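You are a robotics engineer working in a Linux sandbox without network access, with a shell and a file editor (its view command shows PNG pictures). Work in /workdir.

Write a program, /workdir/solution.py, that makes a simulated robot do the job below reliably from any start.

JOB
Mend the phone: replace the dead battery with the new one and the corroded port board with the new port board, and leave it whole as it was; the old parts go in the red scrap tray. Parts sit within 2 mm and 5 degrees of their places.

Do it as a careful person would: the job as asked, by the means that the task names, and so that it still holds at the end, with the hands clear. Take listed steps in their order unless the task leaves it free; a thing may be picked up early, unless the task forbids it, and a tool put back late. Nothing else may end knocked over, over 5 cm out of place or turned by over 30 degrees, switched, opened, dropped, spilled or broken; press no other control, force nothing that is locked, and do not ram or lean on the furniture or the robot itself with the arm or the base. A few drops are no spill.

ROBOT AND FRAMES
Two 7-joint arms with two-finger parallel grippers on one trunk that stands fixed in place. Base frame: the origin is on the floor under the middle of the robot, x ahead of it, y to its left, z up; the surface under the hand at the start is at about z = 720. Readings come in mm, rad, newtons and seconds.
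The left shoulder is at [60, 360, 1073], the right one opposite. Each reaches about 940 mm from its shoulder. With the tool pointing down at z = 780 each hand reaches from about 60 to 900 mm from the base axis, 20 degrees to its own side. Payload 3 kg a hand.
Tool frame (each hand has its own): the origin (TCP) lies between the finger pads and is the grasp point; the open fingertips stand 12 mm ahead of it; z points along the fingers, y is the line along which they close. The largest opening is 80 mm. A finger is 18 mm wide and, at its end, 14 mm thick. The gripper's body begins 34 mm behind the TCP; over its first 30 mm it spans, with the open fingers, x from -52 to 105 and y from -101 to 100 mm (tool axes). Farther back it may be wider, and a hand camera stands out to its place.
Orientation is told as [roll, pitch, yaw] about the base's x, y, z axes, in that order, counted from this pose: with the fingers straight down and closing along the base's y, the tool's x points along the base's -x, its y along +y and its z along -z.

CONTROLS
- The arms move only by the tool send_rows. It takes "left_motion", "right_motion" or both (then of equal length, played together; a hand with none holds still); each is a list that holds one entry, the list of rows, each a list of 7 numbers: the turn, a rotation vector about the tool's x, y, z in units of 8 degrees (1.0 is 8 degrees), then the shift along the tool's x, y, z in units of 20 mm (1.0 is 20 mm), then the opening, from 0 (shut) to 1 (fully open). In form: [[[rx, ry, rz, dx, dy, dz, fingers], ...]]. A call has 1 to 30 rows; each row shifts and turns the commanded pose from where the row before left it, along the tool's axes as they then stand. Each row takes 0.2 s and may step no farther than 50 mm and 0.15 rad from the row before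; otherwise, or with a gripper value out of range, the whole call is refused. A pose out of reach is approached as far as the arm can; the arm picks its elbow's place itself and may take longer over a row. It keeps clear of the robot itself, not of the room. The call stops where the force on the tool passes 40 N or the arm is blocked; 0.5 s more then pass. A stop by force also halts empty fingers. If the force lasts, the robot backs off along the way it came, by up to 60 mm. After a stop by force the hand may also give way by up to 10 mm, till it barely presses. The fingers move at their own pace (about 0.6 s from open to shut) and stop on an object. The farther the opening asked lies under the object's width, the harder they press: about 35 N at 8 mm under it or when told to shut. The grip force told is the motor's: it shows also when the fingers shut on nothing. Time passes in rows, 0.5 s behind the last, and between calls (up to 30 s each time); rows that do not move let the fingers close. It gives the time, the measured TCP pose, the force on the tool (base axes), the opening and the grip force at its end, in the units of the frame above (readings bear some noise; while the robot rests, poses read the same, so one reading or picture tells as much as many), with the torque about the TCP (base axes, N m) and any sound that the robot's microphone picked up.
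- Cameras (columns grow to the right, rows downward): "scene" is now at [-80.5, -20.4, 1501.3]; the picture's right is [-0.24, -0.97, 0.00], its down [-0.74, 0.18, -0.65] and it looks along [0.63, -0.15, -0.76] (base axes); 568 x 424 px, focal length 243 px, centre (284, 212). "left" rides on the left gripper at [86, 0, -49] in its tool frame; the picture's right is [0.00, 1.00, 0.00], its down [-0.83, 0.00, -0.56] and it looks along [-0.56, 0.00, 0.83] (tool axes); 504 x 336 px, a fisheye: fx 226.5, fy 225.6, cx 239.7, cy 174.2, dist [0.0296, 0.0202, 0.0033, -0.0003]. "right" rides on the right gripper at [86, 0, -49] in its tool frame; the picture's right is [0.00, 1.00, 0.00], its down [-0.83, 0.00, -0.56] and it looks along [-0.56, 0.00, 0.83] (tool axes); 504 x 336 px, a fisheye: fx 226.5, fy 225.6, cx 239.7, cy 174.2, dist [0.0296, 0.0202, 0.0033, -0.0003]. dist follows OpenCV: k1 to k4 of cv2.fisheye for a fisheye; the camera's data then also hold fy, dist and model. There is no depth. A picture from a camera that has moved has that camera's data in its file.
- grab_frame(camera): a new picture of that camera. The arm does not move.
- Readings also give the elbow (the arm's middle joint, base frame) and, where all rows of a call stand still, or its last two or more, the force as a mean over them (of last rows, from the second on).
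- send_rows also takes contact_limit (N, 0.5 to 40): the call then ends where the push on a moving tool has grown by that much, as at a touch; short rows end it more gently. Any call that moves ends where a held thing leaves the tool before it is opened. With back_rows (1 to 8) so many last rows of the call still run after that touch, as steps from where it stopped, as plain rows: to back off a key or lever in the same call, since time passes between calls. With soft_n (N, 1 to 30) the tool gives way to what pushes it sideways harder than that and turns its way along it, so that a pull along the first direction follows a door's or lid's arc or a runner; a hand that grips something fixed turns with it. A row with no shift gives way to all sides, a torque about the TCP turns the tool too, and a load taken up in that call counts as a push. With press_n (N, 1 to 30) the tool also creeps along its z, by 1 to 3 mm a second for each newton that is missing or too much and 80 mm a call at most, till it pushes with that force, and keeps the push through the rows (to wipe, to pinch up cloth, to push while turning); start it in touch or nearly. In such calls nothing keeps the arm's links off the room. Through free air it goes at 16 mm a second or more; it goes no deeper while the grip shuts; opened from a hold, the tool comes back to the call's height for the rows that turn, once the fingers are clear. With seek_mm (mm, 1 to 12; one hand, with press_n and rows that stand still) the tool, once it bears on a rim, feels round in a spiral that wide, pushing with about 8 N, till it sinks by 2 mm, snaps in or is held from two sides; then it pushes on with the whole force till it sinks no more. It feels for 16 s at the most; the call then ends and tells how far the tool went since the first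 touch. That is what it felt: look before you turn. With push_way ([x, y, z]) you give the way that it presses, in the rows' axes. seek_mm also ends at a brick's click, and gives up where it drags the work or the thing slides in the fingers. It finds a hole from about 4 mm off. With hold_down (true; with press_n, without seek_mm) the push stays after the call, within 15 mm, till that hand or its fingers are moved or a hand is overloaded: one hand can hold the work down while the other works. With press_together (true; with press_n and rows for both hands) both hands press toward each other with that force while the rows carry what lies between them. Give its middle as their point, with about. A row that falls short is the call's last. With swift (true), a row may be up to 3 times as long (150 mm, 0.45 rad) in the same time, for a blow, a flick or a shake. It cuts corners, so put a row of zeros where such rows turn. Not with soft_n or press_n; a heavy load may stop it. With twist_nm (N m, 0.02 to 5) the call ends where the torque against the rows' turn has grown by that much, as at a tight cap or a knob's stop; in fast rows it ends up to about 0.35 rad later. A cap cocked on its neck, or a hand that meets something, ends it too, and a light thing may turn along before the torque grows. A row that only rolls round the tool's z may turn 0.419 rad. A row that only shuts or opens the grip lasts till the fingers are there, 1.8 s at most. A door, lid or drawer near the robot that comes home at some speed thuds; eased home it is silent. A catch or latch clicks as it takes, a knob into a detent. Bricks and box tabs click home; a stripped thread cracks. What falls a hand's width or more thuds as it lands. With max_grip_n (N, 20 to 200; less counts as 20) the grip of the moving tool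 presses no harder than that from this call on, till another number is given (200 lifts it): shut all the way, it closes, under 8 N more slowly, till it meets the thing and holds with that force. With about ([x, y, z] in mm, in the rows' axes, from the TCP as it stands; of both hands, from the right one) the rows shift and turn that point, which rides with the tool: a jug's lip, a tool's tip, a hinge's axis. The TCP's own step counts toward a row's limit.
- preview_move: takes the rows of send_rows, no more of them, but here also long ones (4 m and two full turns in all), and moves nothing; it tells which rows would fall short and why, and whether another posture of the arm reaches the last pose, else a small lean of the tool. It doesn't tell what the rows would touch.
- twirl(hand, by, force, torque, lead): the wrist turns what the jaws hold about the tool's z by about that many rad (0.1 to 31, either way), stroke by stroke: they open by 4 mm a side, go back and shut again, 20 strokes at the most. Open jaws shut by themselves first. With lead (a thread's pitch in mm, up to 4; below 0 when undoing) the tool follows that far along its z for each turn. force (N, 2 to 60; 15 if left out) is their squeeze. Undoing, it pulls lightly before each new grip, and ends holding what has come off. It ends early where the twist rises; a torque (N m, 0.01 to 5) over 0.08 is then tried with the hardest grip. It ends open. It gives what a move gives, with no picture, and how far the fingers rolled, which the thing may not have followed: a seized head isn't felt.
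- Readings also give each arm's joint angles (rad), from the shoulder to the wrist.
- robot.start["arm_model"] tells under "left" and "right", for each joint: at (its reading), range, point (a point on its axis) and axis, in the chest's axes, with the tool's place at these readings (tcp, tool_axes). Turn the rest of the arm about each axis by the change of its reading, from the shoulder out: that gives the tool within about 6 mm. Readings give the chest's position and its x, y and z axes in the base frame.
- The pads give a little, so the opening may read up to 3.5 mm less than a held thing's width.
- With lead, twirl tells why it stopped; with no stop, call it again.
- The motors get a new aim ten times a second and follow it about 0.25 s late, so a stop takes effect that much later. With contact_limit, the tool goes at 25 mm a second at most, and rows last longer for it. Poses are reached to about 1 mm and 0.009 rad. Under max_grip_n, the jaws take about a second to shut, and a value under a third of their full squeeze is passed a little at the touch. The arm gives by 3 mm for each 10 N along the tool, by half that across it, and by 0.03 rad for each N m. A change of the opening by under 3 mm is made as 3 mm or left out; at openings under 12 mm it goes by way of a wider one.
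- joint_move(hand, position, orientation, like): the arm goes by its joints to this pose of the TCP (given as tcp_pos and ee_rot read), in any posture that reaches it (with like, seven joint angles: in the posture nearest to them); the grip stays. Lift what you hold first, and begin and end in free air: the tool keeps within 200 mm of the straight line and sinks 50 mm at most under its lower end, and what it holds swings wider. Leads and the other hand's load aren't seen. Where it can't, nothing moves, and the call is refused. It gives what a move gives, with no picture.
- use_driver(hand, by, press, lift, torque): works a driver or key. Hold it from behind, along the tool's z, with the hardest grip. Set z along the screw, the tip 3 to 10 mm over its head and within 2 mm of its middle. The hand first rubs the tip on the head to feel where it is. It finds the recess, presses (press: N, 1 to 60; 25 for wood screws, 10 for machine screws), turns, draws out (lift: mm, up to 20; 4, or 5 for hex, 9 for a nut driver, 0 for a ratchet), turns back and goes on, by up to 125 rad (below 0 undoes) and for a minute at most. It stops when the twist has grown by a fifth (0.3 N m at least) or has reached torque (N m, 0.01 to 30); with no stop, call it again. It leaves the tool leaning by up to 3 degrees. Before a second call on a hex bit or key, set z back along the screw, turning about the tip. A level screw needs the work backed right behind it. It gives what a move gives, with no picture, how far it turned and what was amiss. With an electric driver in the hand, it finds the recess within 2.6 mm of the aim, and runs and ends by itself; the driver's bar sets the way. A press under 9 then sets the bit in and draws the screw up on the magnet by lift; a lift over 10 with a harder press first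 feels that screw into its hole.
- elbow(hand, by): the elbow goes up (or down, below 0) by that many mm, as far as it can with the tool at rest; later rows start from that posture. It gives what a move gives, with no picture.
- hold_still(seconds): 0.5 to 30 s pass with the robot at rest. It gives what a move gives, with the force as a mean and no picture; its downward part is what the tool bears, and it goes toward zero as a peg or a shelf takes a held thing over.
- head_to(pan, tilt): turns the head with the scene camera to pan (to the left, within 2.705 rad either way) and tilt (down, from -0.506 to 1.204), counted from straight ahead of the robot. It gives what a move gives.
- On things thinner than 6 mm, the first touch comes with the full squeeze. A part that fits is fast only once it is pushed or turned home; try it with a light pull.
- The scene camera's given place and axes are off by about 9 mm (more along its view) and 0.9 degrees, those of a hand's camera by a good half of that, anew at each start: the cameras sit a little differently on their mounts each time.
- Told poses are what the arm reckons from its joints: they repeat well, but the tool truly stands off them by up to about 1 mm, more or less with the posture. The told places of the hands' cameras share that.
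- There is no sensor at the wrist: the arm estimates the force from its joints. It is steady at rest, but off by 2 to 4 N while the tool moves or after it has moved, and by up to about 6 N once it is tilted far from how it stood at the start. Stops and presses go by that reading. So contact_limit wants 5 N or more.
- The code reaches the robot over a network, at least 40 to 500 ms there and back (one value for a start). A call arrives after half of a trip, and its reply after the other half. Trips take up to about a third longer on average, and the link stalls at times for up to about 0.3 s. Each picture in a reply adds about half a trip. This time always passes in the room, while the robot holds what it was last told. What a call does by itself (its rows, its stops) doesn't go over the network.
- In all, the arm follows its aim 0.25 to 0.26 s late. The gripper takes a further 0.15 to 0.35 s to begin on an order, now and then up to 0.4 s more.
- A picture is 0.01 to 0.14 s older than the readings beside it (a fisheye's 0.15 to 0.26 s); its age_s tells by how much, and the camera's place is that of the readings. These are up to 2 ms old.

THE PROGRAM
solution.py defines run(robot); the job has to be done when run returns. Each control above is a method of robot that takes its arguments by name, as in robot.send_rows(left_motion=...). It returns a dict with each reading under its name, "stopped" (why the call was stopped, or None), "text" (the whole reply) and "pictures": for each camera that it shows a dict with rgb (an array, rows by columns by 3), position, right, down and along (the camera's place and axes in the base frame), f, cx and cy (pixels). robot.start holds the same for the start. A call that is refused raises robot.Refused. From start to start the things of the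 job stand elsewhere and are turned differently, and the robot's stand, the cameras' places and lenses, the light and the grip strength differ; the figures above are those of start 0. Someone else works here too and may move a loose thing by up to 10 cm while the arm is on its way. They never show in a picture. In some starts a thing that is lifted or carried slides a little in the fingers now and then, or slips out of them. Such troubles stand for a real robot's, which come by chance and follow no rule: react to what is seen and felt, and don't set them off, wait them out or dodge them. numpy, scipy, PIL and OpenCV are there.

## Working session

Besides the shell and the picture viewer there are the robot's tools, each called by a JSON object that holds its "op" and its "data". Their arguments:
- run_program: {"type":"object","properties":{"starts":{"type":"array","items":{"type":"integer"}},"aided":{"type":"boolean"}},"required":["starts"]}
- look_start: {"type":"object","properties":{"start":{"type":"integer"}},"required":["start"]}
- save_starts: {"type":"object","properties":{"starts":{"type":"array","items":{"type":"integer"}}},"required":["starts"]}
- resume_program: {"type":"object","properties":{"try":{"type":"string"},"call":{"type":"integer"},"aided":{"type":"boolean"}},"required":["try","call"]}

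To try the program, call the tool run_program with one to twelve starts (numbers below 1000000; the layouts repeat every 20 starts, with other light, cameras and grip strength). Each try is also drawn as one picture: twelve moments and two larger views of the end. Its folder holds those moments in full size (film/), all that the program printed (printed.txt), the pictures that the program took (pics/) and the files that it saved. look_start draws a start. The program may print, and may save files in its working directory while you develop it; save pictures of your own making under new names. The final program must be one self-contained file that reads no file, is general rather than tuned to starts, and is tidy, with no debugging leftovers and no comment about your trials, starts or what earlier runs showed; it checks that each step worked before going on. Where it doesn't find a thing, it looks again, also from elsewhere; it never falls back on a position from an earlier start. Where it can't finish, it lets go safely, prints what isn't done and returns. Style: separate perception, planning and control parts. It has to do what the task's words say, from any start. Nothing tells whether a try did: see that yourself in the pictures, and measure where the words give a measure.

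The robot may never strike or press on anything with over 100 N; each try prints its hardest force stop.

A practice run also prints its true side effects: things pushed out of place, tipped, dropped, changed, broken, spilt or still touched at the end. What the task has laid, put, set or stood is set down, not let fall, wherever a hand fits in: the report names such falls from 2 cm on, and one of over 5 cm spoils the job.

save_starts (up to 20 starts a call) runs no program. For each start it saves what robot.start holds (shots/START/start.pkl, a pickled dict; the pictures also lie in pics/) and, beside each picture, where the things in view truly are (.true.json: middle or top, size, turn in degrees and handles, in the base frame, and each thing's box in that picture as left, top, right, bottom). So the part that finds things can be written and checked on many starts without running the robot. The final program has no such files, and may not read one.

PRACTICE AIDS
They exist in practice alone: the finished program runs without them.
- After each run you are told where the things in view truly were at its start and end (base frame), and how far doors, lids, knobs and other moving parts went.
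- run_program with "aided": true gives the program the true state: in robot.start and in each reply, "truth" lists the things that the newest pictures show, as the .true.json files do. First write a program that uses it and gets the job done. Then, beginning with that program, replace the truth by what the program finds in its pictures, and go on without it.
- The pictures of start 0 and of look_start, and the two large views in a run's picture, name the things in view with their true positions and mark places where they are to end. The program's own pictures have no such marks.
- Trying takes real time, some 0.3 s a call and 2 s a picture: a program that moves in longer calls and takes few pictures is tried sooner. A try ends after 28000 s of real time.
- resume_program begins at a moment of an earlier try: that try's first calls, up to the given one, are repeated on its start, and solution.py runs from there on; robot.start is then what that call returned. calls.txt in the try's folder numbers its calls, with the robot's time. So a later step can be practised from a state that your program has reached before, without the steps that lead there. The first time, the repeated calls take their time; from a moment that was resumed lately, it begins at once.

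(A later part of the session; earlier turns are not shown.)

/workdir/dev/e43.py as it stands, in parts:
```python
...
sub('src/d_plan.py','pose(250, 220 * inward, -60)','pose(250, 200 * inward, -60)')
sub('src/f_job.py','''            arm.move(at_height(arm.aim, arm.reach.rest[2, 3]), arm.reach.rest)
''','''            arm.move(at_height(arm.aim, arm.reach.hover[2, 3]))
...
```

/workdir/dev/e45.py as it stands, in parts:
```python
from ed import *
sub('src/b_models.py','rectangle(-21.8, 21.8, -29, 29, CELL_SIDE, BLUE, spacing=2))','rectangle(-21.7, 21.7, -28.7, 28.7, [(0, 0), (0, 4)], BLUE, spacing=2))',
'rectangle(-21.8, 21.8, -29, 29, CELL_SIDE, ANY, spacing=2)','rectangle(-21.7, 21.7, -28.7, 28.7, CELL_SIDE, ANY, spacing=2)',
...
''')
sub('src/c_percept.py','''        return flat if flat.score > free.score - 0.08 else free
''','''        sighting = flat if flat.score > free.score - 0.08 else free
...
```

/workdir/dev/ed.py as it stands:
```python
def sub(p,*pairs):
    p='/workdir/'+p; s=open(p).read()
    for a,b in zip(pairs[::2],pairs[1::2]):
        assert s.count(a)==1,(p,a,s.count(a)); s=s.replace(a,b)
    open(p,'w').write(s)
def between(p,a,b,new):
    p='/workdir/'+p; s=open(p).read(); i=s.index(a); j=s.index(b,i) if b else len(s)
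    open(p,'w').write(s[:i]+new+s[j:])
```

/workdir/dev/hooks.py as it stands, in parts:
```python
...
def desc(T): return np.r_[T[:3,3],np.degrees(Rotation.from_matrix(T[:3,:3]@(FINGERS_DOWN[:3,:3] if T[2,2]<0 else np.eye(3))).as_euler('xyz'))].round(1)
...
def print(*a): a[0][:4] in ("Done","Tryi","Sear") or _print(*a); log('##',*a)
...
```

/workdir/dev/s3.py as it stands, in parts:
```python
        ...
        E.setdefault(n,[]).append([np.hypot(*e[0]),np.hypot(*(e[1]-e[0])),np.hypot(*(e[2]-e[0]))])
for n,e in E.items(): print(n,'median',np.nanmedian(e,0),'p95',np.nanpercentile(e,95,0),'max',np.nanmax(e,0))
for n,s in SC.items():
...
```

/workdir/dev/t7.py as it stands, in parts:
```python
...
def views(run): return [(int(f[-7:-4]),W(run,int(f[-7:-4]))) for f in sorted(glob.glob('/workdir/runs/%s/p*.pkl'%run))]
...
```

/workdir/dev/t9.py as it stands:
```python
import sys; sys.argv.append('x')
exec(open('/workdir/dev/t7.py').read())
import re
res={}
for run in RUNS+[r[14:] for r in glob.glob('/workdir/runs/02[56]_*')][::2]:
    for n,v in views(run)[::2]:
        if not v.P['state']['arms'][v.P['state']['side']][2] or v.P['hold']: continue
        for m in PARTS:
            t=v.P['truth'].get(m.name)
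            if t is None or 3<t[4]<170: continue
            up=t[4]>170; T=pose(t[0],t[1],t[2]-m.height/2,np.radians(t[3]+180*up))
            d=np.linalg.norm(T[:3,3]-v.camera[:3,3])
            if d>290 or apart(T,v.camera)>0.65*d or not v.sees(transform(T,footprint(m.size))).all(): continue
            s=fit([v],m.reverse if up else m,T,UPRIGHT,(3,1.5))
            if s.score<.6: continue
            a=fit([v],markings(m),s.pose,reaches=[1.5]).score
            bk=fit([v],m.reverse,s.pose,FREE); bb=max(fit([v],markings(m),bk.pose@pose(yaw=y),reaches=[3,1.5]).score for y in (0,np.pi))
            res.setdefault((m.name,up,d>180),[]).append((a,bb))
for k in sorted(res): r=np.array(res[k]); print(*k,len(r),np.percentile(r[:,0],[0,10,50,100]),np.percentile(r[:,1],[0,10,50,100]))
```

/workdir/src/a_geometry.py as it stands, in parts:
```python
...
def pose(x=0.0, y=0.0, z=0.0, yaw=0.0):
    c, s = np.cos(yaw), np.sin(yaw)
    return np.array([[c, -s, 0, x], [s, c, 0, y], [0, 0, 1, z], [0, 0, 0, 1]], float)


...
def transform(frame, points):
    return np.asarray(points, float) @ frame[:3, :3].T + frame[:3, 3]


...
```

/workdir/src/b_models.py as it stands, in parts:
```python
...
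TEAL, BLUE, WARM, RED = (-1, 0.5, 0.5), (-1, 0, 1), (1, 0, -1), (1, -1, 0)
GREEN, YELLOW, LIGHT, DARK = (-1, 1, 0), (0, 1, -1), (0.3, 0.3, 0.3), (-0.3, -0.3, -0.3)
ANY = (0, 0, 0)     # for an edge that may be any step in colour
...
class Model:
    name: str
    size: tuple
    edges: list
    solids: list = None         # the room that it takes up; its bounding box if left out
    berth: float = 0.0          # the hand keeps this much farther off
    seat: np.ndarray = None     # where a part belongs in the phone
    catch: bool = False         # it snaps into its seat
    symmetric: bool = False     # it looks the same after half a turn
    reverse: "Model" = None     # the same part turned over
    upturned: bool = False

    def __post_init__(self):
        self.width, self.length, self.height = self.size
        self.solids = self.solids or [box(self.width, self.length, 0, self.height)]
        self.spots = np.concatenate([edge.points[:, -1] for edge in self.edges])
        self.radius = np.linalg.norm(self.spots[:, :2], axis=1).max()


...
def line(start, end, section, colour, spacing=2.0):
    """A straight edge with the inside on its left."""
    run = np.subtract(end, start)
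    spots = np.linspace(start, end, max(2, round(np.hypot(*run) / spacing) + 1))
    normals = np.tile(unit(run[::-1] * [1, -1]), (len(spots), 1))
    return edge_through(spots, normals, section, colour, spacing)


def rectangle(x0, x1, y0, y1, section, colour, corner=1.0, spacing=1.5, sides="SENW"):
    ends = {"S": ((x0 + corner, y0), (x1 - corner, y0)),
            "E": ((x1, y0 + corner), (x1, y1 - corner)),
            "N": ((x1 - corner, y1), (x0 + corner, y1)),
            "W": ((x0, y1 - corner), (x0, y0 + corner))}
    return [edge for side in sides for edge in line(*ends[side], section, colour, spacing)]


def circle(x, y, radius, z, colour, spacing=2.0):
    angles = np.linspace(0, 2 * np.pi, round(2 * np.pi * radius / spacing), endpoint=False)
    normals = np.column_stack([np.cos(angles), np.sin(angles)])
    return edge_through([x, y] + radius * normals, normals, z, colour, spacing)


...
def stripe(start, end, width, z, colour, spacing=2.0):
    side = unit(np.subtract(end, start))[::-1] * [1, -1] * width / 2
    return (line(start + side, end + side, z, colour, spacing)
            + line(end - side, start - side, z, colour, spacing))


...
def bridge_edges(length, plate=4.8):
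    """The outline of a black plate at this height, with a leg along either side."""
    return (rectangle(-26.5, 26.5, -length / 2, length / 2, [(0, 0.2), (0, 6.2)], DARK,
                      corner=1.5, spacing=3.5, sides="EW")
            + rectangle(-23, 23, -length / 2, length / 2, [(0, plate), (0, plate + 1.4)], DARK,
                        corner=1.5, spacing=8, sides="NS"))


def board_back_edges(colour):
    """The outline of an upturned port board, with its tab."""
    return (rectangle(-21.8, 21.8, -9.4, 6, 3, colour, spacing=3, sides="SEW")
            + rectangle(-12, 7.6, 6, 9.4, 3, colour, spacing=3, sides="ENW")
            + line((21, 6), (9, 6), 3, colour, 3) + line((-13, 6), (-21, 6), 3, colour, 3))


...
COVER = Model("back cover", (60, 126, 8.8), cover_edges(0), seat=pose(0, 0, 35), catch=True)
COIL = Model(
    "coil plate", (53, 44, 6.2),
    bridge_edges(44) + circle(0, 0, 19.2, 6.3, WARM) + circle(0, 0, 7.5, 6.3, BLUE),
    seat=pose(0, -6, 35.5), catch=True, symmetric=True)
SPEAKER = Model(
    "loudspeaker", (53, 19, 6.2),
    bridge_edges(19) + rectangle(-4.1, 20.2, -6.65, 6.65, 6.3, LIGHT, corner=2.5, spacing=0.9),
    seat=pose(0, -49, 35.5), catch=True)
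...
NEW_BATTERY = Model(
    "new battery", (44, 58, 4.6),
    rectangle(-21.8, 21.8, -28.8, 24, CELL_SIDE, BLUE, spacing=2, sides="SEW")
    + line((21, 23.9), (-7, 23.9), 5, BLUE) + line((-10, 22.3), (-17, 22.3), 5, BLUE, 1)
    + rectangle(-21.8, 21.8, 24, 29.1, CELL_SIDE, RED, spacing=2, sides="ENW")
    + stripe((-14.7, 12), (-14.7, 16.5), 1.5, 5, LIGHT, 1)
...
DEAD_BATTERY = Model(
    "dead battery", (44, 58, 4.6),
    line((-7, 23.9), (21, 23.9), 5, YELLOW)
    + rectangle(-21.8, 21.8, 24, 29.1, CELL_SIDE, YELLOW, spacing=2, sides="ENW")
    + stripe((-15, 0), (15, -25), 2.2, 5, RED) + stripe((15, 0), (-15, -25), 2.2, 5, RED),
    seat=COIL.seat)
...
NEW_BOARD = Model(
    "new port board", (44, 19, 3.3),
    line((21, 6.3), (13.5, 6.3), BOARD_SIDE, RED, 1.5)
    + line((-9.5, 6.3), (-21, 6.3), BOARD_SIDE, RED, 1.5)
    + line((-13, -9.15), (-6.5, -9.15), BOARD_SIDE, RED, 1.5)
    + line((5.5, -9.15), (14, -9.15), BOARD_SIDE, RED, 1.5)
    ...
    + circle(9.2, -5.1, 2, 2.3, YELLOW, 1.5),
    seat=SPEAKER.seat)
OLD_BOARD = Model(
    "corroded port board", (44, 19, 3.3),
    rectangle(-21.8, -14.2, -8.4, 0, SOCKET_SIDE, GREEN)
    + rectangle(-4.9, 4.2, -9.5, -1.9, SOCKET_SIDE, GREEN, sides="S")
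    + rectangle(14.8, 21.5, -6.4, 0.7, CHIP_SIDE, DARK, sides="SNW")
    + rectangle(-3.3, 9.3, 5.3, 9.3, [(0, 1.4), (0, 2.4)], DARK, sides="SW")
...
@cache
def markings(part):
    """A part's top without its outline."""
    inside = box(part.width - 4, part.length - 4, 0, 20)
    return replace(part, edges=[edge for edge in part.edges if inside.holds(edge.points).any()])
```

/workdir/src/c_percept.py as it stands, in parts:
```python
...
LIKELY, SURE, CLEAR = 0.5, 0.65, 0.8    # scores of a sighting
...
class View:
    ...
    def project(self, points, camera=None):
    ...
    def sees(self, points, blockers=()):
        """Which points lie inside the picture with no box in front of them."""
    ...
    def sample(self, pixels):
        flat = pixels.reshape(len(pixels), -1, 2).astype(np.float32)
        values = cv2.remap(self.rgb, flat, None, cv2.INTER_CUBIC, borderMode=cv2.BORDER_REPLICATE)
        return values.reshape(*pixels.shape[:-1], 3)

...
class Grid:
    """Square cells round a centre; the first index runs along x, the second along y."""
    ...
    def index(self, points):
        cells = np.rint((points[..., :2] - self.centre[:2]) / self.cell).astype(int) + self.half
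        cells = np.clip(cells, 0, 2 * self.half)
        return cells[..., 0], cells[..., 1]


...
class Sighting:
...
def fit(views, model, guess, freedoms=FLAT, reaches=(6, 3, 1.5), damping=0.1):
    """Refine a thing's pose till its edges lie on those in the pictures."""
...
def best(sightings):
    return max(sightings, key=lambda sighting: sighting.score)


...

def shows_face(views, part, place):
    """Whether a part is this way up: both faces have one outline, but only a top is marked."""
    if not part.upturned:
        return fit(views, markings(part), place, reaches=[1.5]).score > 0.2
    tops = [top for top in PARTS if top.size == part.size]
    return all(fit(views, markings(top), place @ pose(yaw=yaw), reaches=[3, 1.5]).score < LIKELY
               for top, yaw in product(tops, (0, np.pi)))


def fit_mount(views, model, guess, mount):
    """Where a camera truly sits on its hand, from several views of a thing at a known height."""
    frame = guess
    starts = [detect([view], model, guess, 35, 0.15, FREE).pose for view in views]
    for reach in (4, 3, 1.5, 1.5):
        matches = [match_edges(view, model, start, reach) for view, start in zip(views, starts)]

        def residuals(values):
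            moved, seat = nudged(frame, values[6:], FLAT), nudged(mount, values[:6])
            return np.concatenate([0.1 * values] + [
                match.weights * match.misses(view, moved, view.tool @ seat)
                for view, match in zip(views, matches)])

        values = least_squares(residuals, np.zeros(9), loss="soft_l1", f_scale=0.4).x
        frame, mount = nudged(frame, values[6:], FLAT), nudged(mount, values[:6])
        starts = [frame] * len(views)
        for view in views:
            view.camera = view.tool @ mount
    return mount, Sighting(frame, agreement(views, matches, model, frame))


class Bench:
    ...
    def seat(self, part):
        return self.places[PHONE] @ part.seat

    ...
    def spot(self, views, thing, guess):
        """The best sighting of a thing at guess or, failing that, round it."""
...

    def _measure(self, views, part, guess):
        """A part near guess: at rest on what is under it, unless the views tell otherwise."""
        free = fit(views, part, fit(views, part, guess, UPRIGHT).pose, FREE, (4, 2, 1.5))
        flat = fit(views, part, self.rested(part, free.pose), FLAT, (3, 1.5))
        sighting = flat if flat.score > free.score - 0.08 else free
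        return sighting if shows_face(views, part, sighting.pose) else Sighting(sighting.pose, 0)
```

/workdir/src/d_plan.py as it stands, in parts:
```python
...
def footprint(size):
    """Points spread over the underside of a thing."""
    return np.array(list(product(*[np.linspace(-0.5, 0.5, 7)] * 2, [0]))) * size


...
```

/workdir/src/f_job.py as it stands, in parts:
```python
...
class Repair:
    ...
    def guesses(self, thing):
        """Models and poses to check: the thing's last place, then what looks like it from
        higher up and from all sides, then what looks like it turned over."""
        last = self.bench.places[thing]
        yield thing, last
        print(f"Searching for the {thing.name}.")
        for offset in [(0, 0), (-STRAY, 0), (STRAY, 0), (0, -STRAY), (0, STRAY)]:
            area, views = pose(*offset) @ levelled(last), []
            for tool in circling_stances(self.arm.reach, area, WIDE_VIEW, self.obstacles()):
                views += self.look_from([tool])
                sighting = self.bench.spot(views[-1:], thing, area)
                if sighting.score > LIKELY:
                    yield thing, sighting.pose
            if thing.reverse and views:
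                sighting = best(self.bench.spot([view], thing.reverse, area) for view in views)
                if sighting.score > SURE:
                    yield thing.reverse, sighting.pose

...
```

```bash
cd /workdir; cat > dev/e46.py <<'E'
from ed import *
sub('src/b_models.py','''    seat=SPEAKER.seat)



def add_underside''','''    seat=SPEAKER.seat)
PARTS = (COVER, COIL, SPEAKER, NEW_BATTERY, DEAD_BATTERY, NEW_BOARD, OLD_BOARD)


def add_underside''')
between('src/c_percept.py','def shows_face','def fit_mount(','')
sub('src/c_percept.py','''        return sighting if shows_face(views, part, sighting.pose) else Sighting(sighting.pose, 0)
''','''        if sighting.score > LIKELY and not self._shows_face(views, part, sighting.pose):
            sighting.score = 0
        return sighting

    def _shows_face(self, views, part, place):
        """Whether a part lies this way up: its faces share an outline, but only tops are marked."""
        if not part.upturned:
            return fit(views, markings(part), place, reaches=[1.5]).score > 0.3
        return all(self._measure(views, top, place @ pose(yaw=yaw)).score < CLEAR
                   for top, yaw in product(PARTS, (0, np.pi)) if top.size == part.size)
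''')
E
cd dev; python3 e46.py; cd ..; cat > dev/u1.py <<'E'
import sys; sys.argv.append('x')
exec(open('/workdir/dev/t7.py').read())
import time
def test(run,vs,m):
    print('==',run,m.name,vs[0][1].P['truth'][m.name]); t=vs[0][1].P['truth'][m.name]
    b=B(vs[0][1]); b.track=lambda v:[]
    b.places[m]=pose(t[0]+30,t[1]-20,720)
    for n,v in vs:
        t0=time.time(); s=b.spot([v],m.reverse,b.places[m]); a=b._measure([x for _,x in vs],m.reverse,s.pose)
        print(n,'%.2f'%s.score,desc(s.pose).round(),'all %.2f'%a.score,desc(a.pose).round(),'%.0fs'%(time.time()-t0))
V1=views('019_start212'); V1=[x for x in V1 if x[0]>137]
test('019_start212',V1[:5],DEAD_BATTERY); test('019_start212',V1[5:10],DEAD_BATTERY)
for r in ('032_start4','034_start7'):
    V1=views(r)[-5:]
    for m in (DEAD_BATTERY,OLD_BOARD): test(r,V1,m)
E
python3 dev/u1.py
```

```text
== 019_start212 dead battery [657. -66. 722.  -3. 180.]
139 1.00 [658. -60. 713.  -2.  -1.  -4.] all 0.90 [658. -66. 720.   0.   0.  -4.] 4s
141 1.00 [652. -63. 713.   2.  -4.  -5.] all 0.90 [658. -66. 720.   0.   0.  -4.] 4s
143 1.00 [654. -65. 717.  -1.  -6.  -4.] all 0.90 [658. -66. 720.   0.   0.  -4.] 4s
145 0.87 [648. -58. 719.  -1.  -4.  86.] all 0.76 [649. -59. 720.   0.   0.  87.] 4s
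147 0.99 [654. -64. 714.   2.  -4.  -5.] all 0.90 [658. -66. 720.   0.   0.  -4.] 4s
== 019_start212 dead battery [657. -66. 722.  -3. 180.]
149 0.99 [566.  -6. 747.  -2.  -0.   0.] all 0.84 [567. -11. 752.  -2.  -6.   1.] 5s
151 0.91 [559. -66. 720.  -2.  11. -91.] all 0.62 [557. -65. 720.   0.   0. -92.] 4s
153 0.93 [573. -26. 711.  10.  -3. -98.] all 0.63 [576. -26. 708.   8.  -4. -91.] 5s
155 0.97 [657. -65. 717.  -4.  -1.  -3.] all 0.81 [657. -66. 720.   0.   0.  -4.] 4s
157 0.93 [549.  -5. 720.   0.   0.   0.] all 0.67 [550.  -4. 720.   0.   0.  -0.] 4s
== 032_start4 dead battery [722. -71. 722.   1. 180.]
431 1.00 [734. -64. 708.   2.   3.   2.] all 0.85 [721. -72. 720.   0.   0.   1.] 4s
434 0.65 [641. -14. 720.   0.   0.  -0.] all 0.38 [640. -13. 721.   1.  28.   0.] 6s
437 1.00 [735. -67. 710.   1.   3.   2.] all 0.85 [721. -72. 720.   0.   0.   1.] 4s
440 0.99 [734. -76. 711.  -2.   4.  -1.] all 0.85 [721. -72. 720.   0.   0.   1.] 3s
443 1.00 [732. -77. 710.  -1.   3.  -0.] all 0.84 [721. -72. 720.   0.   0.   1.] 2s
== 032_start4 corroded port board [558.  62. 722.  -1. 180.]
431 0.85 [558.  63. 720.   0.   0. 180.] all 0.89 [558.  62. 720.   0.   0. 179.] 2s
434 0.84 [558.  63. 720.   0.   0. 180.] all 0.89 [558.  62. 720.   0.   0. 179.] 2s
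437 0.80 [ 558.   62.  720.    0.    0. -179.] all 0.89 [558.  62. 720.   0.   0. 179.] 4s
440 0.98 [558.  62. 720.   0.   0. 179.] all 0.89 [558.  62. 720.   0.   0. 179.] 2s
443 0.96 [558.  62. 720.   0.   0. 179.] all 0.89 [558.  62. 720.   0.   0. 179.] 2s
== 034_start7 dead battery [562. 204. 722. 180. 180.]
437 1.00 [682. 253. 720.   0.   0. -90.] all 1.00 [682. 252. 720.   0.   0. -90.] 3s
440 1.00 [558. 205. 717.   1.  -5.  -1.] all 0.99 [562. 205. 720.   0.   0.  -0.] 2s
443 0.81 [662. 100. 730.  -2.  -1. -90.] all 0.73 [661.  99. 728.  -1.  -2. -90.] 2s
446 1.00 [682. 252. 720.   0.   0. -90.] all 1.00 [682. 252. 720.   0.   0. -90.] 2s
449 1.00 [682. 252. 720.   0.   0. -90.] all 1.00 [682. 252. 720.   0.   0. -90.] 2s
== 034_start7 corroded port board [ 610.  144.  722. -180.  180.]
437 0.90 [610. 146. 720.   0.   0.   1.] all 0.91 [610. 145. 720.   0.   0.   1.] 4s
440 0.89 [614. 147. 727.  -1.  -2.   1.] all 0.91 [610. 145. 720.   0.   0.   1.] 2s
443 0.95 [610. 145. 720.   0.   0.   0.] all 0.91 [610. 145. 720.   0.   0.   1.] 2s
446 0.93 [611. 145. 720.   0.   0.   0.] all 0.91 [610. 145. 720.   0.   0.   1.] 2s
449 0.97 [610. 145. 720.   0.   0.   0.] all 0.91 [610. 145. 720.   0.   0.   1.] 2s
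```

```bash
cd /workdir; python3 - <<'E'
s=open('dev/t9.py').read()
i=s.index("            a=fit([v],markings"); j=s.index("            res.setdefault")
s=s[:i]+"            a=tex(v,m,s.pose); bb=tex(v,m,B(v).seat(m)) if v.sees(transform(B(v).seat(m),footprint(m.size))).all() else np.nan\n"+s[j:]
s=s.replace("res={}","""res={}
def tex(view,part,place):
    steps=np.linspace(-.38,.38,20); x,y=np.meshgrid(steps*part.width,steps*part.length)
    image=view.sample(view.project(transform(place,np.dstack([x,y,x*0+part.height/2]))))
    return (cv2.GaussianBlur(image,(0,0),.8)-cv2.GaussianBlur(image,(0,0),2)).std()
""").replace("np.percentile","np.nanpercentile")
open('dev/u2.py','w').write(s)
E
python3 dev/u2.py 2>/dev/null
```

```text
back cover False False 68 [3.49 4.16 5.28 8.22] [ 3.61  4.9   5.69 15.45]
back cover False True 9 [4.76 4.99 5.75 7.68] [12.42 13.25 16.57 19.24]
back cover True False 10 [2.18 2.5  3.91 6.78] [nan nan nan nan]
back cover True True 3 [1.82 1.99 2.66 3.2 ] [12.58 12.84 13.88 15.19]
coil plate False False 88 [ 5.31  6.47  7.56 12.5 ] [ 5.67  6.15  7.55 12.96]
coil plate False True 24 [ 3.85  6.61  9.31 11.71] [ 5.34  5.71  7.24 12.01]
coil plate True False 12 [0.58 0.63 0.89 1.62] [8.96 9.06 9.45 9.93]
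coil plate True True 9 [0.52 0.53 0.58 0.91] [ 7.24  7.49  8.47 12.74]
corroded port board False False 64 [ 7.7   8.33 12.16 17.14] [ 0.65  2.26 10.9  17.9 ]
corroded port board False True 7 [13.12 13.43 14.53 15.25] [ 5.44  8.94 14.29 15.24]
corroded port board True False 14 [11.26 11.6  15.19 17.23] [0.88 0.91 1.06 1.13]
corroded port board True True 15 [ 7.76  9.09 11.68 15.78] [0.66 0.77 1.21 1.94]
dead battery False False 62 [ 4.25  5.38  6.38 12.06] [ 0.56  2.93  6.06 13.52]
dead battery False True 12 [4.82 5.79 6.9  9.29] [ 8.81  8.92  9.61 10.79]
dead battery True False 6 [0.6  0.74 1.61 2.13] [nan nan nan nan]
dead battery True True 5 [0.62 0.65 0.85 1.  ] [7.37 7.62 8.62 9.88]
loudspeaker False False 97 [ 4.7   5.87  9.09 20.43] [ 0.25  6.05 10.24 23.04]
loudspeaker False True 7 [ 4.4   4.84  8.21 15.89] [1.81 2.11 7.76 8.51]
loudspeaker True False 15 [0.35 0.68 0.97 1.09] [ 7.4   7.93 10.04 12.68]
loudspeaker True True 2 [0.54 0.55 0.62 0.7 ] [1.35 1.35 1.35 1.35]
new battery False False 35 [ 5.87  6.91  8.16 11.84] [ 3.21  4.5   8.66 11.88]
new battery False True 8 [ 8.09  8.24  9.85 11.85] [ 4.09  4.78  7.39 10.34]
new battery True False 6 [0.4  0.51 0.75 1.22] [nan nan nan nan]
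new port board False False 47 [ 5.42  5.79  7.78 19.88] [ 0.41  2.52  7.49 19.79]
new port board False True 3 [ 7.14  7.5   8.96 16.52] [ 1.21  3.68 13.57 14.99]
new port board True False 13 [4.85 5.08 6.13 9.38] [1.85 3.41 6.14 8.65]
new port board True True 10 [3.16 3.35 4.73 7.04] [ 0.66  0.73  1.18 15.85]
```

```bash
cd /workdir; cat > dev/e47.py <<'E'
from ed import *
between('src/c_percept.py','        if sighting.score > LIKELY and not self._shows_face',None,'''        return sighting if shows_face(views, part, sighting.pose) else Sighting(sighting.pose, 0)


''')
sub('src/c_percept.py','def fit_mount(','''def shows_face(views, part, place):
    """Whether the inside of a part's outline looks as it should; its two faces share one."""
    if not part.upturned:
        return fit(views, markings(part), place, reaches=[1.5]).score > 0.3
    points = transform(place, Grid(np.zeros(2), 0.36, 0.04).points(0.5) * part.size)
    images = [view.sample(view.project(points)) for view in views if view.sees(points).all()]
    return not part.blank or any(
        np.std(cv2.GaussianBlur(image, (0, 0), 0.8) - cv2.GaussianBlur(image, (0, 0), 2)) < 3
        for image in images)


def fit_mount(''','''    def _measure(self''','''    def spot_in_any(self, views, part, guess):
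        """Of the sightings in each of the views, the one that all of them bear out best."""
        return best(self._measure(views, part, self.spot([view], part, guess).pose)
                    for view in views)

    def _measure(self''')
sub('src/f_job.py','sighting = best(self.bench.spot([view], thing.reverse, area) for view in views)','sighting = self.bench.spot_in_any(views, thing.reverse, area)')
sub('src/b_models.py','PARTS = (COVER, COIL, SPEAKER, NEW_BATTERY, DEAD_BATTERY, NEW_BOARD, OLD_BOARD)\n','',
'    upturned: bool = False\n','    upturned: bool = False\n    blank: bool = False         # nothing shows inside its outline\n')
between('src/b_models.py','def add_underside','@cache\ndef markings','''def add_underside(part, edges, **looks):
    """Tell how a part looks that has fallen on its back."""
    part.reverse = replace(part, edges=edges, reverse=part, upturned=True, **looks)


CELL_BACK = (-21.7, 21.7, -28.7, 28.7, [(0, 0), (0, 4.3)])
add_underside(COVER, rectangle(-29.9, 29.9, -62.9, 62.9, [(0, 2), (0, 8.8)], TEAL, 9, 4))
add_underside(COIL, bridge_edges(44, plate=0), blank=True)
add_underside(SPEAKER, bridge_edges(19, plate=0), blank=True)
add_underside(NEW_BATTERY, rectangle(*CELL_BACK, BLUE, spacing=2), blank=True, symmetric=True)
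add_underside(DEAD_BATTERY, rectangle(*CELL_BACK, ANY, spacing=2), blank=True, symmetric=True)
add_underside(NEW_BOARD, board_back_edges(RED))
add_underside(OLD_BOARD, board_back_edges(YELLOW) + stripe((3.1, 4.8), (3.1, 8), 4.2, 3, LIGHT, 1)
              + circle(-1.9, 7.9, 1, 3, LIGHT, 1) + circle(-17.9, -7.5, 1.5, 3, LIGHT, 1)
              + circle(8.4, -2.1, 1.9, 3, LIGHT, 1) + line((-19, 1), (-18.5, -2.5), 3, LIGHT, 1)
              + rectangle(13, 17.5, -5, 1.8, 3, LIGHT, spacing=1))


''')
E
cd dev; python3 e47.py; cd ..; python3 - <<'E'
s=open('dev/u1.py').read()
s=s.replace("    for n,v in vs:\n","    t0=time.time(); a=b.spot_in_any([x for _,x in vs],m.reverse,b.places[m]); f=b.spot_in_any([x for _,x in vs],m,b.places[m]); print('   %.2f'%a.score,desc(a.pose).round(),'front %.2f'%f.score,round(time.time()-t0))\n    for n,v in []:\n").replace("(DEAD_BATTERY,OLD_BOARD)","PARTS")
open('dev/u1.py','w').write(s)
E
python3 dev/u1.py
```

```text
== 019_start212 dead battery [657. -66. 722.  -3. 180.]
   0.86 [657. -66. 720.   0.   0.  -4.] front 0.30 18
== 019_start212 dead battery [657. -66. 722.  -3. 180.]
   0.81 [657. -66. 720.   0.   0.  -4.] front 0.00 16
== 032_start4 back cover [415. -67. 724.  90. 180.]
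   0.82 [414. -68. 720.   0.   4. -90.] front 0.46 16
== 032_start4 coil plate [442.  17. 723.   0. 180.]
   1.00 [442.  17. 720.   0.   0.  -0.] front 0.29 22
== 032_start4 loudspeaker [357.   3. 723.   0. 180.]
   0.93 [ 357.    3.  720.    0.    0. -180.] front 0.34 23
== 032_start4 new battery [296. -69. 722.   0. 180.]
   0.79 [295. -69. 720.   0.   0.  -0.] front 0.41 24
== 032_start4 dead battery [722. -71. 722.   1. 180.]
   0.91 [722. -72. 721.   1.   5.   2.] front 0.00 20
== 032_start4 new port board [632.  65. 722.   0. 180.]
   0.96 [ 631.   64.  720.    0.    0. -180.] front 0.40 23
== 032_start4 corroded port board [558.  62. 722.  -1. 180.]
   0.89 [558.  62. 720.   0.   0. 179.] front 0.00 41
== 034_start7 back cover [586. -84. 724.   0. 180.]
   0.91 [586. -84. 723.   1.  -4.  -0.] front 0.69 17
== 034_start7 coil plate [574.  37. 723. 180. 180.]
   0.94 [575.  37. 720.   1.  -3.  -0.] front 0.00 17
== 034_start7 loudspeaker [ 610. -193.  723.  180.  180.]
   1.00 [ 609. -193.  720.    0.    0.  180.] front 0.45 14
== 034_start7 new battery [681. 252. 723.  90. 180.]
   0.92 [682. 252. 721.   1.  -3. -90.] front 0.50 16
== 034_start7 dead battery [562. 204. 722. 180. 180.]
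   1.00 [682. 252. 720.   0.   0. -90.] front 0.00 12
== 034_start7 new port board [682. 179. 722.  90. 180.]
   0.99 [682. 180. 720.   0.   0. -90.] front 0.27 30
== 034_start7 corroded port board [ 610.  144.  722. -180.  180.]
   0.91 [610. 145. 720.   0.   0.   1.] front 0.36 42
```

```bash
cd /workdir; wc -l src/*; cat dev/build.sh; cat src/d_plan.py
```

```text
  148 src/a_geometry.py
  231 src/b_models.py
  411 src/c_percept.py
  366 src/d_plan.py
  169 src/e_control.py
  361 src/f_job.py
 1686 total
#!/bin/bash
cd /workdir; cat src/[a-f]_*.py "$@" > solution.py; python3 -m py_compile solution.py && wc -l solution.py
# ======================================================================================
# Planning
# ======================================================================================

WIDEST, FINGERTIP = 80.0, 12.0
FINGER_SECTIONS = [(18, 14, -3, FINGERTIP), (22, 27, -34, -3)]
PALM = [box(92, 204, -130, -34, x=-6), box(80, 60, -90, -34, x=70)]     # with the camera
CARRY_HEIGHTS = TABLE + np.array([50, 58, 60, 62, 66, 72, 85, 120, 180, 260, 340])
LOOK_HEIGHT = TABLE + 62        # the least one of the tool; the fingertips just clear the phone
FINGERS_DOWN = np.diag([-1.0, 1, -1, 1])
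# The tool with its fingertips at the origin, closing along x, its camera toward y.
ACROSS = np.array([[0, 1, 0, 0], [1, 0, 0, 0], [0, 0, -1, FINGERTIP], [0, 0, 0, 1]])
TABLETOP = box(4000, 4000, 0, TABLE - 1)
QUARTERS = (0, 2, 1, 3)         # quarter turns, the lengthwise ones first
WIDE_VIEW = 240.0               # the extent of table that a searching look takes in
OVERLAP = 4.0                   # in the air, the fingers reach this much farther round a part
PULLS = (0, 35, 70, 105)        # toward the shoulder, to look at what is nearly out of reach


def finger_solids(opening, shut=None):
    """The fingers in the tool's frame, with the room that they sweep to the width shut."""
    inner = (opening if shut is None else shut) / 2
    solids = []
    for side, (width, thickness, back, front) in product((1, -1), FINGER_SECTIONS):
        outer = opening / 2 + thickness
        solids.append(box(width, outer - inner, back, front, y=side * (inner + outer) / 2))
    return solids


def hand_solids(opening, shut=None):
    return PALM + finger_solids(opening, shut)


class Reach:
    """What one arm can reach, reckoned from its lengths and the range of its last joint."""

    def __init__(self, start, side):
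        model = start["arm_model"][side]
        points, axes = np.array(model["point"]), np.array(model["axis"])
        hand = model["tcp"] - points[4]
        self.shoulder = start["chest position"] + points[0] @ np.array(start["chest axes"])
        self.upper_arm, self.forearm = np.linalg.norm(points[[3, 4]] - points[[0, 3]], axis=1)
        self.behind, self.beside = abs(hand @ axes[-1]), np.linalg.norm(np.cross(hand, axes[-1]))
        self.sense = -np.sign(axes[-1] @ model["tool_axes"][2])
        self.limits = model["range"][-1]
        self.middle = 0.0       # yaw less bearing at which the last joint is in mid-range
        inward = -np.sign(self.shoulder[1])
        self.rest = motion(self.shoulder + [330, 0, 40]) @ FINGERS_DOWN
        # Between rest and hover the upper arm passes the vertical, where straight moves make
        # the shoulder spin; that stretch is for joint moves.
        self.hover = pose(250, 200 * inward, -60) @ self.rest
        # The tool holds a part out to the other hand, with its camera turned half up.
        self.offer = (motion(self.hover[:3, 3] * [1, 0, 1], (inward * np.pi / 2, 0, 0))
                      @ FINGERS_DOWN @ pose(z=-FINGERTIP, yaw=inward * np.pi / 4))

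    def bearing(self, tool):
        return np.arctan2(*(tool[:2, 3] - self.shoulder[:2])[::-1])

    def note_wrist(self, tool, angle):
        self.middle = (yaw_of(tool) - self.bearing(tool)
                       - self.sense * (angle - np.mean(self.limits)))

    def twist(self, tool):
        return wrapped(yaw_of(tool) - self.bearing(tool) - self.middle)

    def wrist(self, tool):
        """The wrist's distance from the shoulder, and the angle between that line and the tool."""
        x, y, z = transform(inverse(tool), self.shoulder)
        out, down = np.hypot(x, y) - self.beside, -z - self.behind
        return np.hypot(out, down), np.arctan2(out, down)

    def slack(self, tool):
        """How much farther the arm could stretch."""
        return 0.98 * (self.upper_arm + self.forearm) - self.wrist(tool)[0]

    def covers(self, tool):
        """Whether the arm gets there without folding up or bending its wrist over backward."""
        span, angle = self.wrist(tool)
        if self.slack(tool) < 0 or span < 0.56 * self.forearm:
            return False
        bend = angle - np.arccos((self.forearm ** 2 + span ** 2 - self.upper_arm ** 2)
                                 / (2 * self.forearm * span))
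        return bend > -0.05 and abs(self.twist(tool)) < np.ptp(self.limits) / 2 - 0.3

    def leaning(self, frame, angle):
        """The frame tipped about its origin so that its top comes toward the shoulder."""
        bearing = self.bearing(frame)
        turn = angle * np.array([np.sin(bearing), -np.cos(bearing), 0])
        return motion(frame[:3, 3], turn) @ motion(-frame[:3, 3]) @ frame

    def path(self, start, end, step, eased=False):
        """Poses on the straight way to end, turning the way round that the wrist allows."""
        spin = self.twist(end) - self.twist(start) + self.bearing(end) - self.bearing(start)
        lean = turn_of(inverse(start) @ pose(yaw=-spin) @ end)
        shift = end[:3, 3] - start[:3, 3]
        rows = max(np.linalg.norm(shift) / step, (abs(spin) + np.linalg.norm(lean)) / 0.14)
        shares = np.linspace(0, 1, int(rows * (np.pi / 2 if eased else 1)) + 2)[1:]
        waypoints = []
        for share in (1 - np.cos(np.pi * shares)) / 2 if eased else shares:
            waypoints.append(pose(yaw=share * spin) @ start @ motion(turn=share * lean))
            waypoints[-1][:3, 3] = start[:3, 3] + share * shift
        return waypoints


def fits(reach, tool, solids, obstacles):
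    return reach.covers(tool) and not collide(placed(solids, tool), obstacles)


def route(reach, start, end, solids, obstacles):
    """The corners of the lowest clear way up from start and over to above end."""
    solids = [solid.grown(3) for solid in solids]
    for height in CARRY_HEIGHTS:
        corners = [at_height(tool, max(tool[2, 3], height)) for tool in (start, end)]
        if not any(collide(placed(solids, tool), obstacles) for tool in reach.path(*corners, 10)):
            break
    return corners


def stance(place, extent):
    """A tool pose whose camera looks steeply down on a thing of this extent along its y."""
    camera_height = max(106, 0.8 * extent + 20)
    tool = levelled(place) @ pose(y=0.42 * extent - 70, z=camera_height - 61) @ ACROSS
    return at_height(tool, max(tool[2, 3], LOOK_HEIGHT))


def in_sight(tool, points):
    """Whether points lie well inside the picture of the hand's camera."""
    rays = unit(transform(inverse(tool @ NOMINAL_MOUNT), points))
    return np.all((rays[:, 2] > np.cos(FISHEYE_RIM)) & (np.abs(rays[:, 1]) < 0.62))


def footprint(size):
    """Points spread over the underside of a thing."""
    return np.array(list(product(*[np.linspace(-0.5, 0.5, 7)] * 2, [0]))) * size


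def stereo_stances(reach, place, size, obstacles):
    """Pairs of tool poses, side by side, from which to look at a place; the best first."""
    solids = [solid.grown(5) for solid in PALM]
    inward, outline = unit(reach.shoulder[:2] - place[:2, 3]), transform(place, footprint(size))
    options = product(PULLS, np.radians([0, 45, -45, 90, -90, 135, -135, 180]))
    for pull, turn in sorted(options, key=lambda option: option[0] + 70 * abs(option[1])):
        extent = np.abs([np.sin(turn), np.cos(turn)]) @ size[:2]
        middle = pose(*pull * inward, pull / 2) @ stance(levelled(place) @ pose(yaw=turn), extent)
        pair = [middle @ pose(y=side) for side in (-28, 28)]
        if all(fits(reach, tool, solids, obstacles) and in_sight(tool, outline) for tool in pair):
            yield pair


def circling_stances(reach, place, extent, obstacles):
    """Tool poses from which to look at a place from all sides.

    They stand by turns left and right of it: views that all turn about one axis could not
    tell a turn of the camera on the hand from a turn of the thing.
    """
    solids = [solid.grown(20) for solid in hand_solids(WIDEST)]
    inward = unit(reach.shoulder[:2] - place[:2, 3])
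    for sixth in (0, 1, 2, -1, -2, 3):
        tool = stance(levelled(place) @ pose(yaw=sixth * np.pi / 3), extent)
        options = [pose(*pull * inward) @ tool @ pose(y=35 * (-1) ** sixth) for pull in PULLS]
        yield from islice((tool for tool in options if fits(reach, tool, solids, obstacles)), 1)


def plan_probe(bench):
    """A pose in which the open fingers stand on the clamp's base, astride the phone."""
    for along in (-30, 0, 30, -60, 60):
        tool = bench.places[PHONE] @ pose(y=along, z=CLAMP_BASE) @ ACROSS
        if not collide(placed(finger_solids(WIDEST), raised(tool, 1)), bench.solids(berth=3)):
            return tool
    raise Failed("the base of the phone's clamp is covered")


@dataclass
class Grip:
    part: Model
    hold: np.ndarray        # the tool's pose in the part's frame
    width: float            # of the part between the fingers
    opening: float          # of the fingers before and after
    lean: float
    shift: float            # from the part's middle, as a share of its length
    plain: bool             # upright and across the part, as its seat wants it
    deeper: float           # how much farther down the fingertips feel for what is under them


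def grips(part, play=10):
    """All ways to hold a part, the best first; the open fingers have this much play round it."""
    lowest = 1.8 if part.catch else 0.9
    lifts = np.linspace(lowest, part.height - 1.6, 3)
    leans, shifts = (0, 0.3, -0.3, 0.55, -0.55), (0, -0.22, 0.22, -0.44, 0.44)
    for lean, quarters, lift, shift in product(leans, QUARTERS, lifts, shifts):
        width, length = np.roll(part.size[:2], quarters)
        if width + play <= WIDEST:
            hold = (pose(yaw=quarters * np.pi / 2)
                    @ motion((0, shift * length, lift + 9 * abs(lean)), (lean, 0, 0)) @ ACROSS)
            plain = not (lean or quarters % 2) and abs(shift) < 0.3
            yield Grip(part, hold, width, width + play, lean, shift, plain, lift - lowest)


def can_hold(reach, grip, place, obstacles):
    solids = hand_solids(grip.opening, grip.width)
    return fits(reach, place @ grip.hold, solids, [TABLETOP, *obstacles])


class Seat:
    """The goal of a part's own place in the phone."""
    holder = PHONE

    def reached(self, bench, part, within=1.4):
        seat, place = bench.seat(part), bench.places[part]
        return (apart(seat, place) < within and turned(seat, place) < within / 20
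                and abs(seat[2, 3] - place[2, 3]) < within + 0.8)

    def spots(self, bench, reach, grip):
        seat = bench.seat(grip.part)
        if grip.plain and can_hold(reach, grip, raised(seat, 4), bench.solids(without=grip.part)):
            yield seat


class Scrap:
    """The goal of lying in the scrap tray."""
    holder = TRAY

    def reached(self, bench, part):
        inside = box(TRAY.width - 2, TRAY.length - 2, 1, TRAY.height).carried(bench.places[TRAY])
        return inside.holds(transform(bench.places[part], footprint(part.size))).all()

    def spots(self, bench, reach, grip):
        obstacles = bench.solids(without=grip.part, berth=4)
        offsets = sorted(product(range(-48, 49, 8), repeat=2),
                         key=lambda offset: np.hypot(offset[0] / 3, abs(offset[1]) - 30))
        floors, leans = (TRAY_FLOOR, TRAY_FLOOR + DEAD_BATTERY.height), (0, 0.15, 0.3, 0.55)
        for floor, lean, quarters, offset in product(floors, leans, QUARTERS, offsets):
            flat = bench.places[TRAY] @ pose(*offset, floor, quarters * np.pi / 2)
            spot = reach.leaning(flat, lean)
            if not reach.covers(spot @ grip.hold):
                continue
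            load = placed(grip.part.solids + placed(hand_solids(grip.opening), grip.hold), spot)
            spot = raised(spot, flat[2, 3] - min(solid.bottom for solid in load))
            if (can_hold(reach, grip, raised(spot, 0.5), obstacles)
                    and not collide(placed(grip.part.solids, raised(flat, 0.5)), obstacles)):
                yield spot


class Aside:
    """The goal of lying on the bare table, within easy reach and with room for the fingers."""
    holder = None

    def reached(self, bench, part):
        return bench.places[part][2, 3] < TABLE + 2.5

    def spots(self, bench, reach, grip):
        part, phone = grip.part, bench.places[PHONE]
        obstacles = bench.solids(without=part, berth=8)
        room = [box(part.width + 38, part.length + 12, 0, part.height), *placed(PALM, ACROSS)]
        underside, options = footprint(part.size), []
        for x, y, turn in product(*[range(-300, 301, 12)] * 2, (0, np.pi / 2, -np.pi / 2)):
            spot = phone @ pose(x, y, 0, turn)
            margin, slack = bench.margin(transform(spot, underside)), reach.slack(spot @ grip.hold)
            if margin > 15 and slack > 8:
                tightness = 4 * max(70 - margin, 0) + 3 * max(STRAY - slack, 0)
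                options.append((np.hypot(x, y) + 120 * abs(turn) + tightness, spot))
        for _, spot in sorted(options, key=lambda option: option[0]):
            if (not collide(placed(room, spot), obstacles)
                    and can_hold(reach, grip, spot, obstacles)):
                yield spot


class Handover:
    """The goal of an upturned part: to be held out to the other hand, which takes its top."""

    def reached(self, bench, part):
        return not part.upturned

    def spots(self, bench, reach, grip):
        if not grip.lean:
            yield reach.offer @ inverse(grip.hold)


SEAT, SCRAP, ASIDE, HANDOVER = Seat(), Scrap(), Aside(), Handover()


def usable_grips(bench, reach, part):
    """The grips with which an arm can take a part from where it lies, the roomiest first."""
    place = bench.places[part]
    if SEAT.reached(bench, part, within=2):
        for grip in grips(part):
            if grip.plain and can_hold(reach, grip, raised(place, 4), bench.solids(without=part)):
                # Round a part without a catch, the fingertips stand on the ribs of its pocket.
                yield grip if part.catch else replace(grip, opening=grip.width + 3, deeper=5)
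        return
    for play, berth in (10, 2), (5, 1.5), (4, 0):
        obstacles = bench.solids(without=part, berth=berth)
        yield from (grip for grip in grips(part, play) if can_hold(reach, grip, place, obstacles))


@dataclass
class Transfer:
    reach: Reach
    grip: Grip
    goal: object
    spot: np.ndarray


def plan_transfer(bench, reaches, part, goal, misses):
    """A part's next move: to its goal or, where no grip serves both ends, aside first.

    misses are the poses of the tool in which the part could not be taken before.
    """
    for stage, reach in product((goal, ASIDE), reaches):
        for grip in islice(usable_grips(bench, reach, part), 60):
            if not any(alike(bench.places[part] @ grip.hold, miss) for miss in misses):
                for spot in stage.spots(bench, reach, grip):
                    return Transfer(reach, grip, stage, spot)
    return None


def plan_handover(bench, giver, taker, held):
    """The grip that takes a held part from its far side, and both tools' poses for that."""
    place = inverse(held.hold) @ motion((0, 0, held.part.height), (0, np.pi, 0))
    hand = [solid.grown(3) for solid in hand_solids(held.opening, held.width)]
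    back, options = bench.places[PHONE] @ pose(y=400), []
    for grip in grips(held.part.reverse, play=18):
        facing = place @ grip.hold @ pose(z=OVERLAP)
        if grip.lean or collide(placed(hand_solids(grip.opening, grip.width), facing), hand):
            continue
        # Rolling a hand swings its elbow out, so the arm at the back of the bench does not.
        if apart(giver.rest, back) < apart(taker.rest, back):
            giving, taking = giver.offer, giver.offer @ facing
        else:
            giving, taking = taker.offer @ inverse(facing), taker.offer
        turn = turned(giving, giver.hover) + turned(taking, taker.hover)
        options.append(((abs(grip.shift), grip.deeper, turn), grip, giving, taking))
    for _, grip, giving, taking in sorted(options, key=lambda option: option[0]):
        if next(ASIDE.spots(bench, taker, grip), None) is not None:
            return grip, giving, taking
    raise Mishap(f"the other hand has no room to take the {held.part.name}")


@dataclass
class Drag:
    reach: Reach
    start: np.ndarray       # the tool, with its shut fingertips on the part
    shift: np.ndarray


def plan_drag(bench, reaches, part):
    """The shortest slide that takes a hemmed-in part to where the fingers fit round it."""
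    place, obstacles = bench.places[part], bench.solids(without=part)
    body, roomy = part.solids[0].carried(place), bench.solids(without=part, berth=3)
    lying = at_height(levelled(place), max(TABLE, body.bottom) + 1)
    for length, angle, reach in product((20, 40, 60, 90), np.radians(range(0, 360, 15)), reaches):
        shift = pose(length * np.cos(angle), length * np.sin(angle))
        spot = shift @ lying
        if (bench.margin(transform(spot, footprint(part.size))) < 15
                or collide(placed(part.solids, spot), roomy)
                or not any(can_hold(reach, grip, spot, roomy) for grip in grips(part))):
            continue
        for quarters in QUARTERS:
            start = levelled(place @ pose(z=part.height, yaw=quarters * np.pi / 2)) @ ACROSS
            solids = [*hand_solids(0), body.grown([-4, -4, -1.5]).carried(inverse(start))]
            way = reach.path(start, shift @ start, 5)
            if all(fits(reach, tool, solids, obstacles) for tool in way):
                return Drag(reach, start, shift)
    raise Failed(f"no hand can get at the {part.name}")
```

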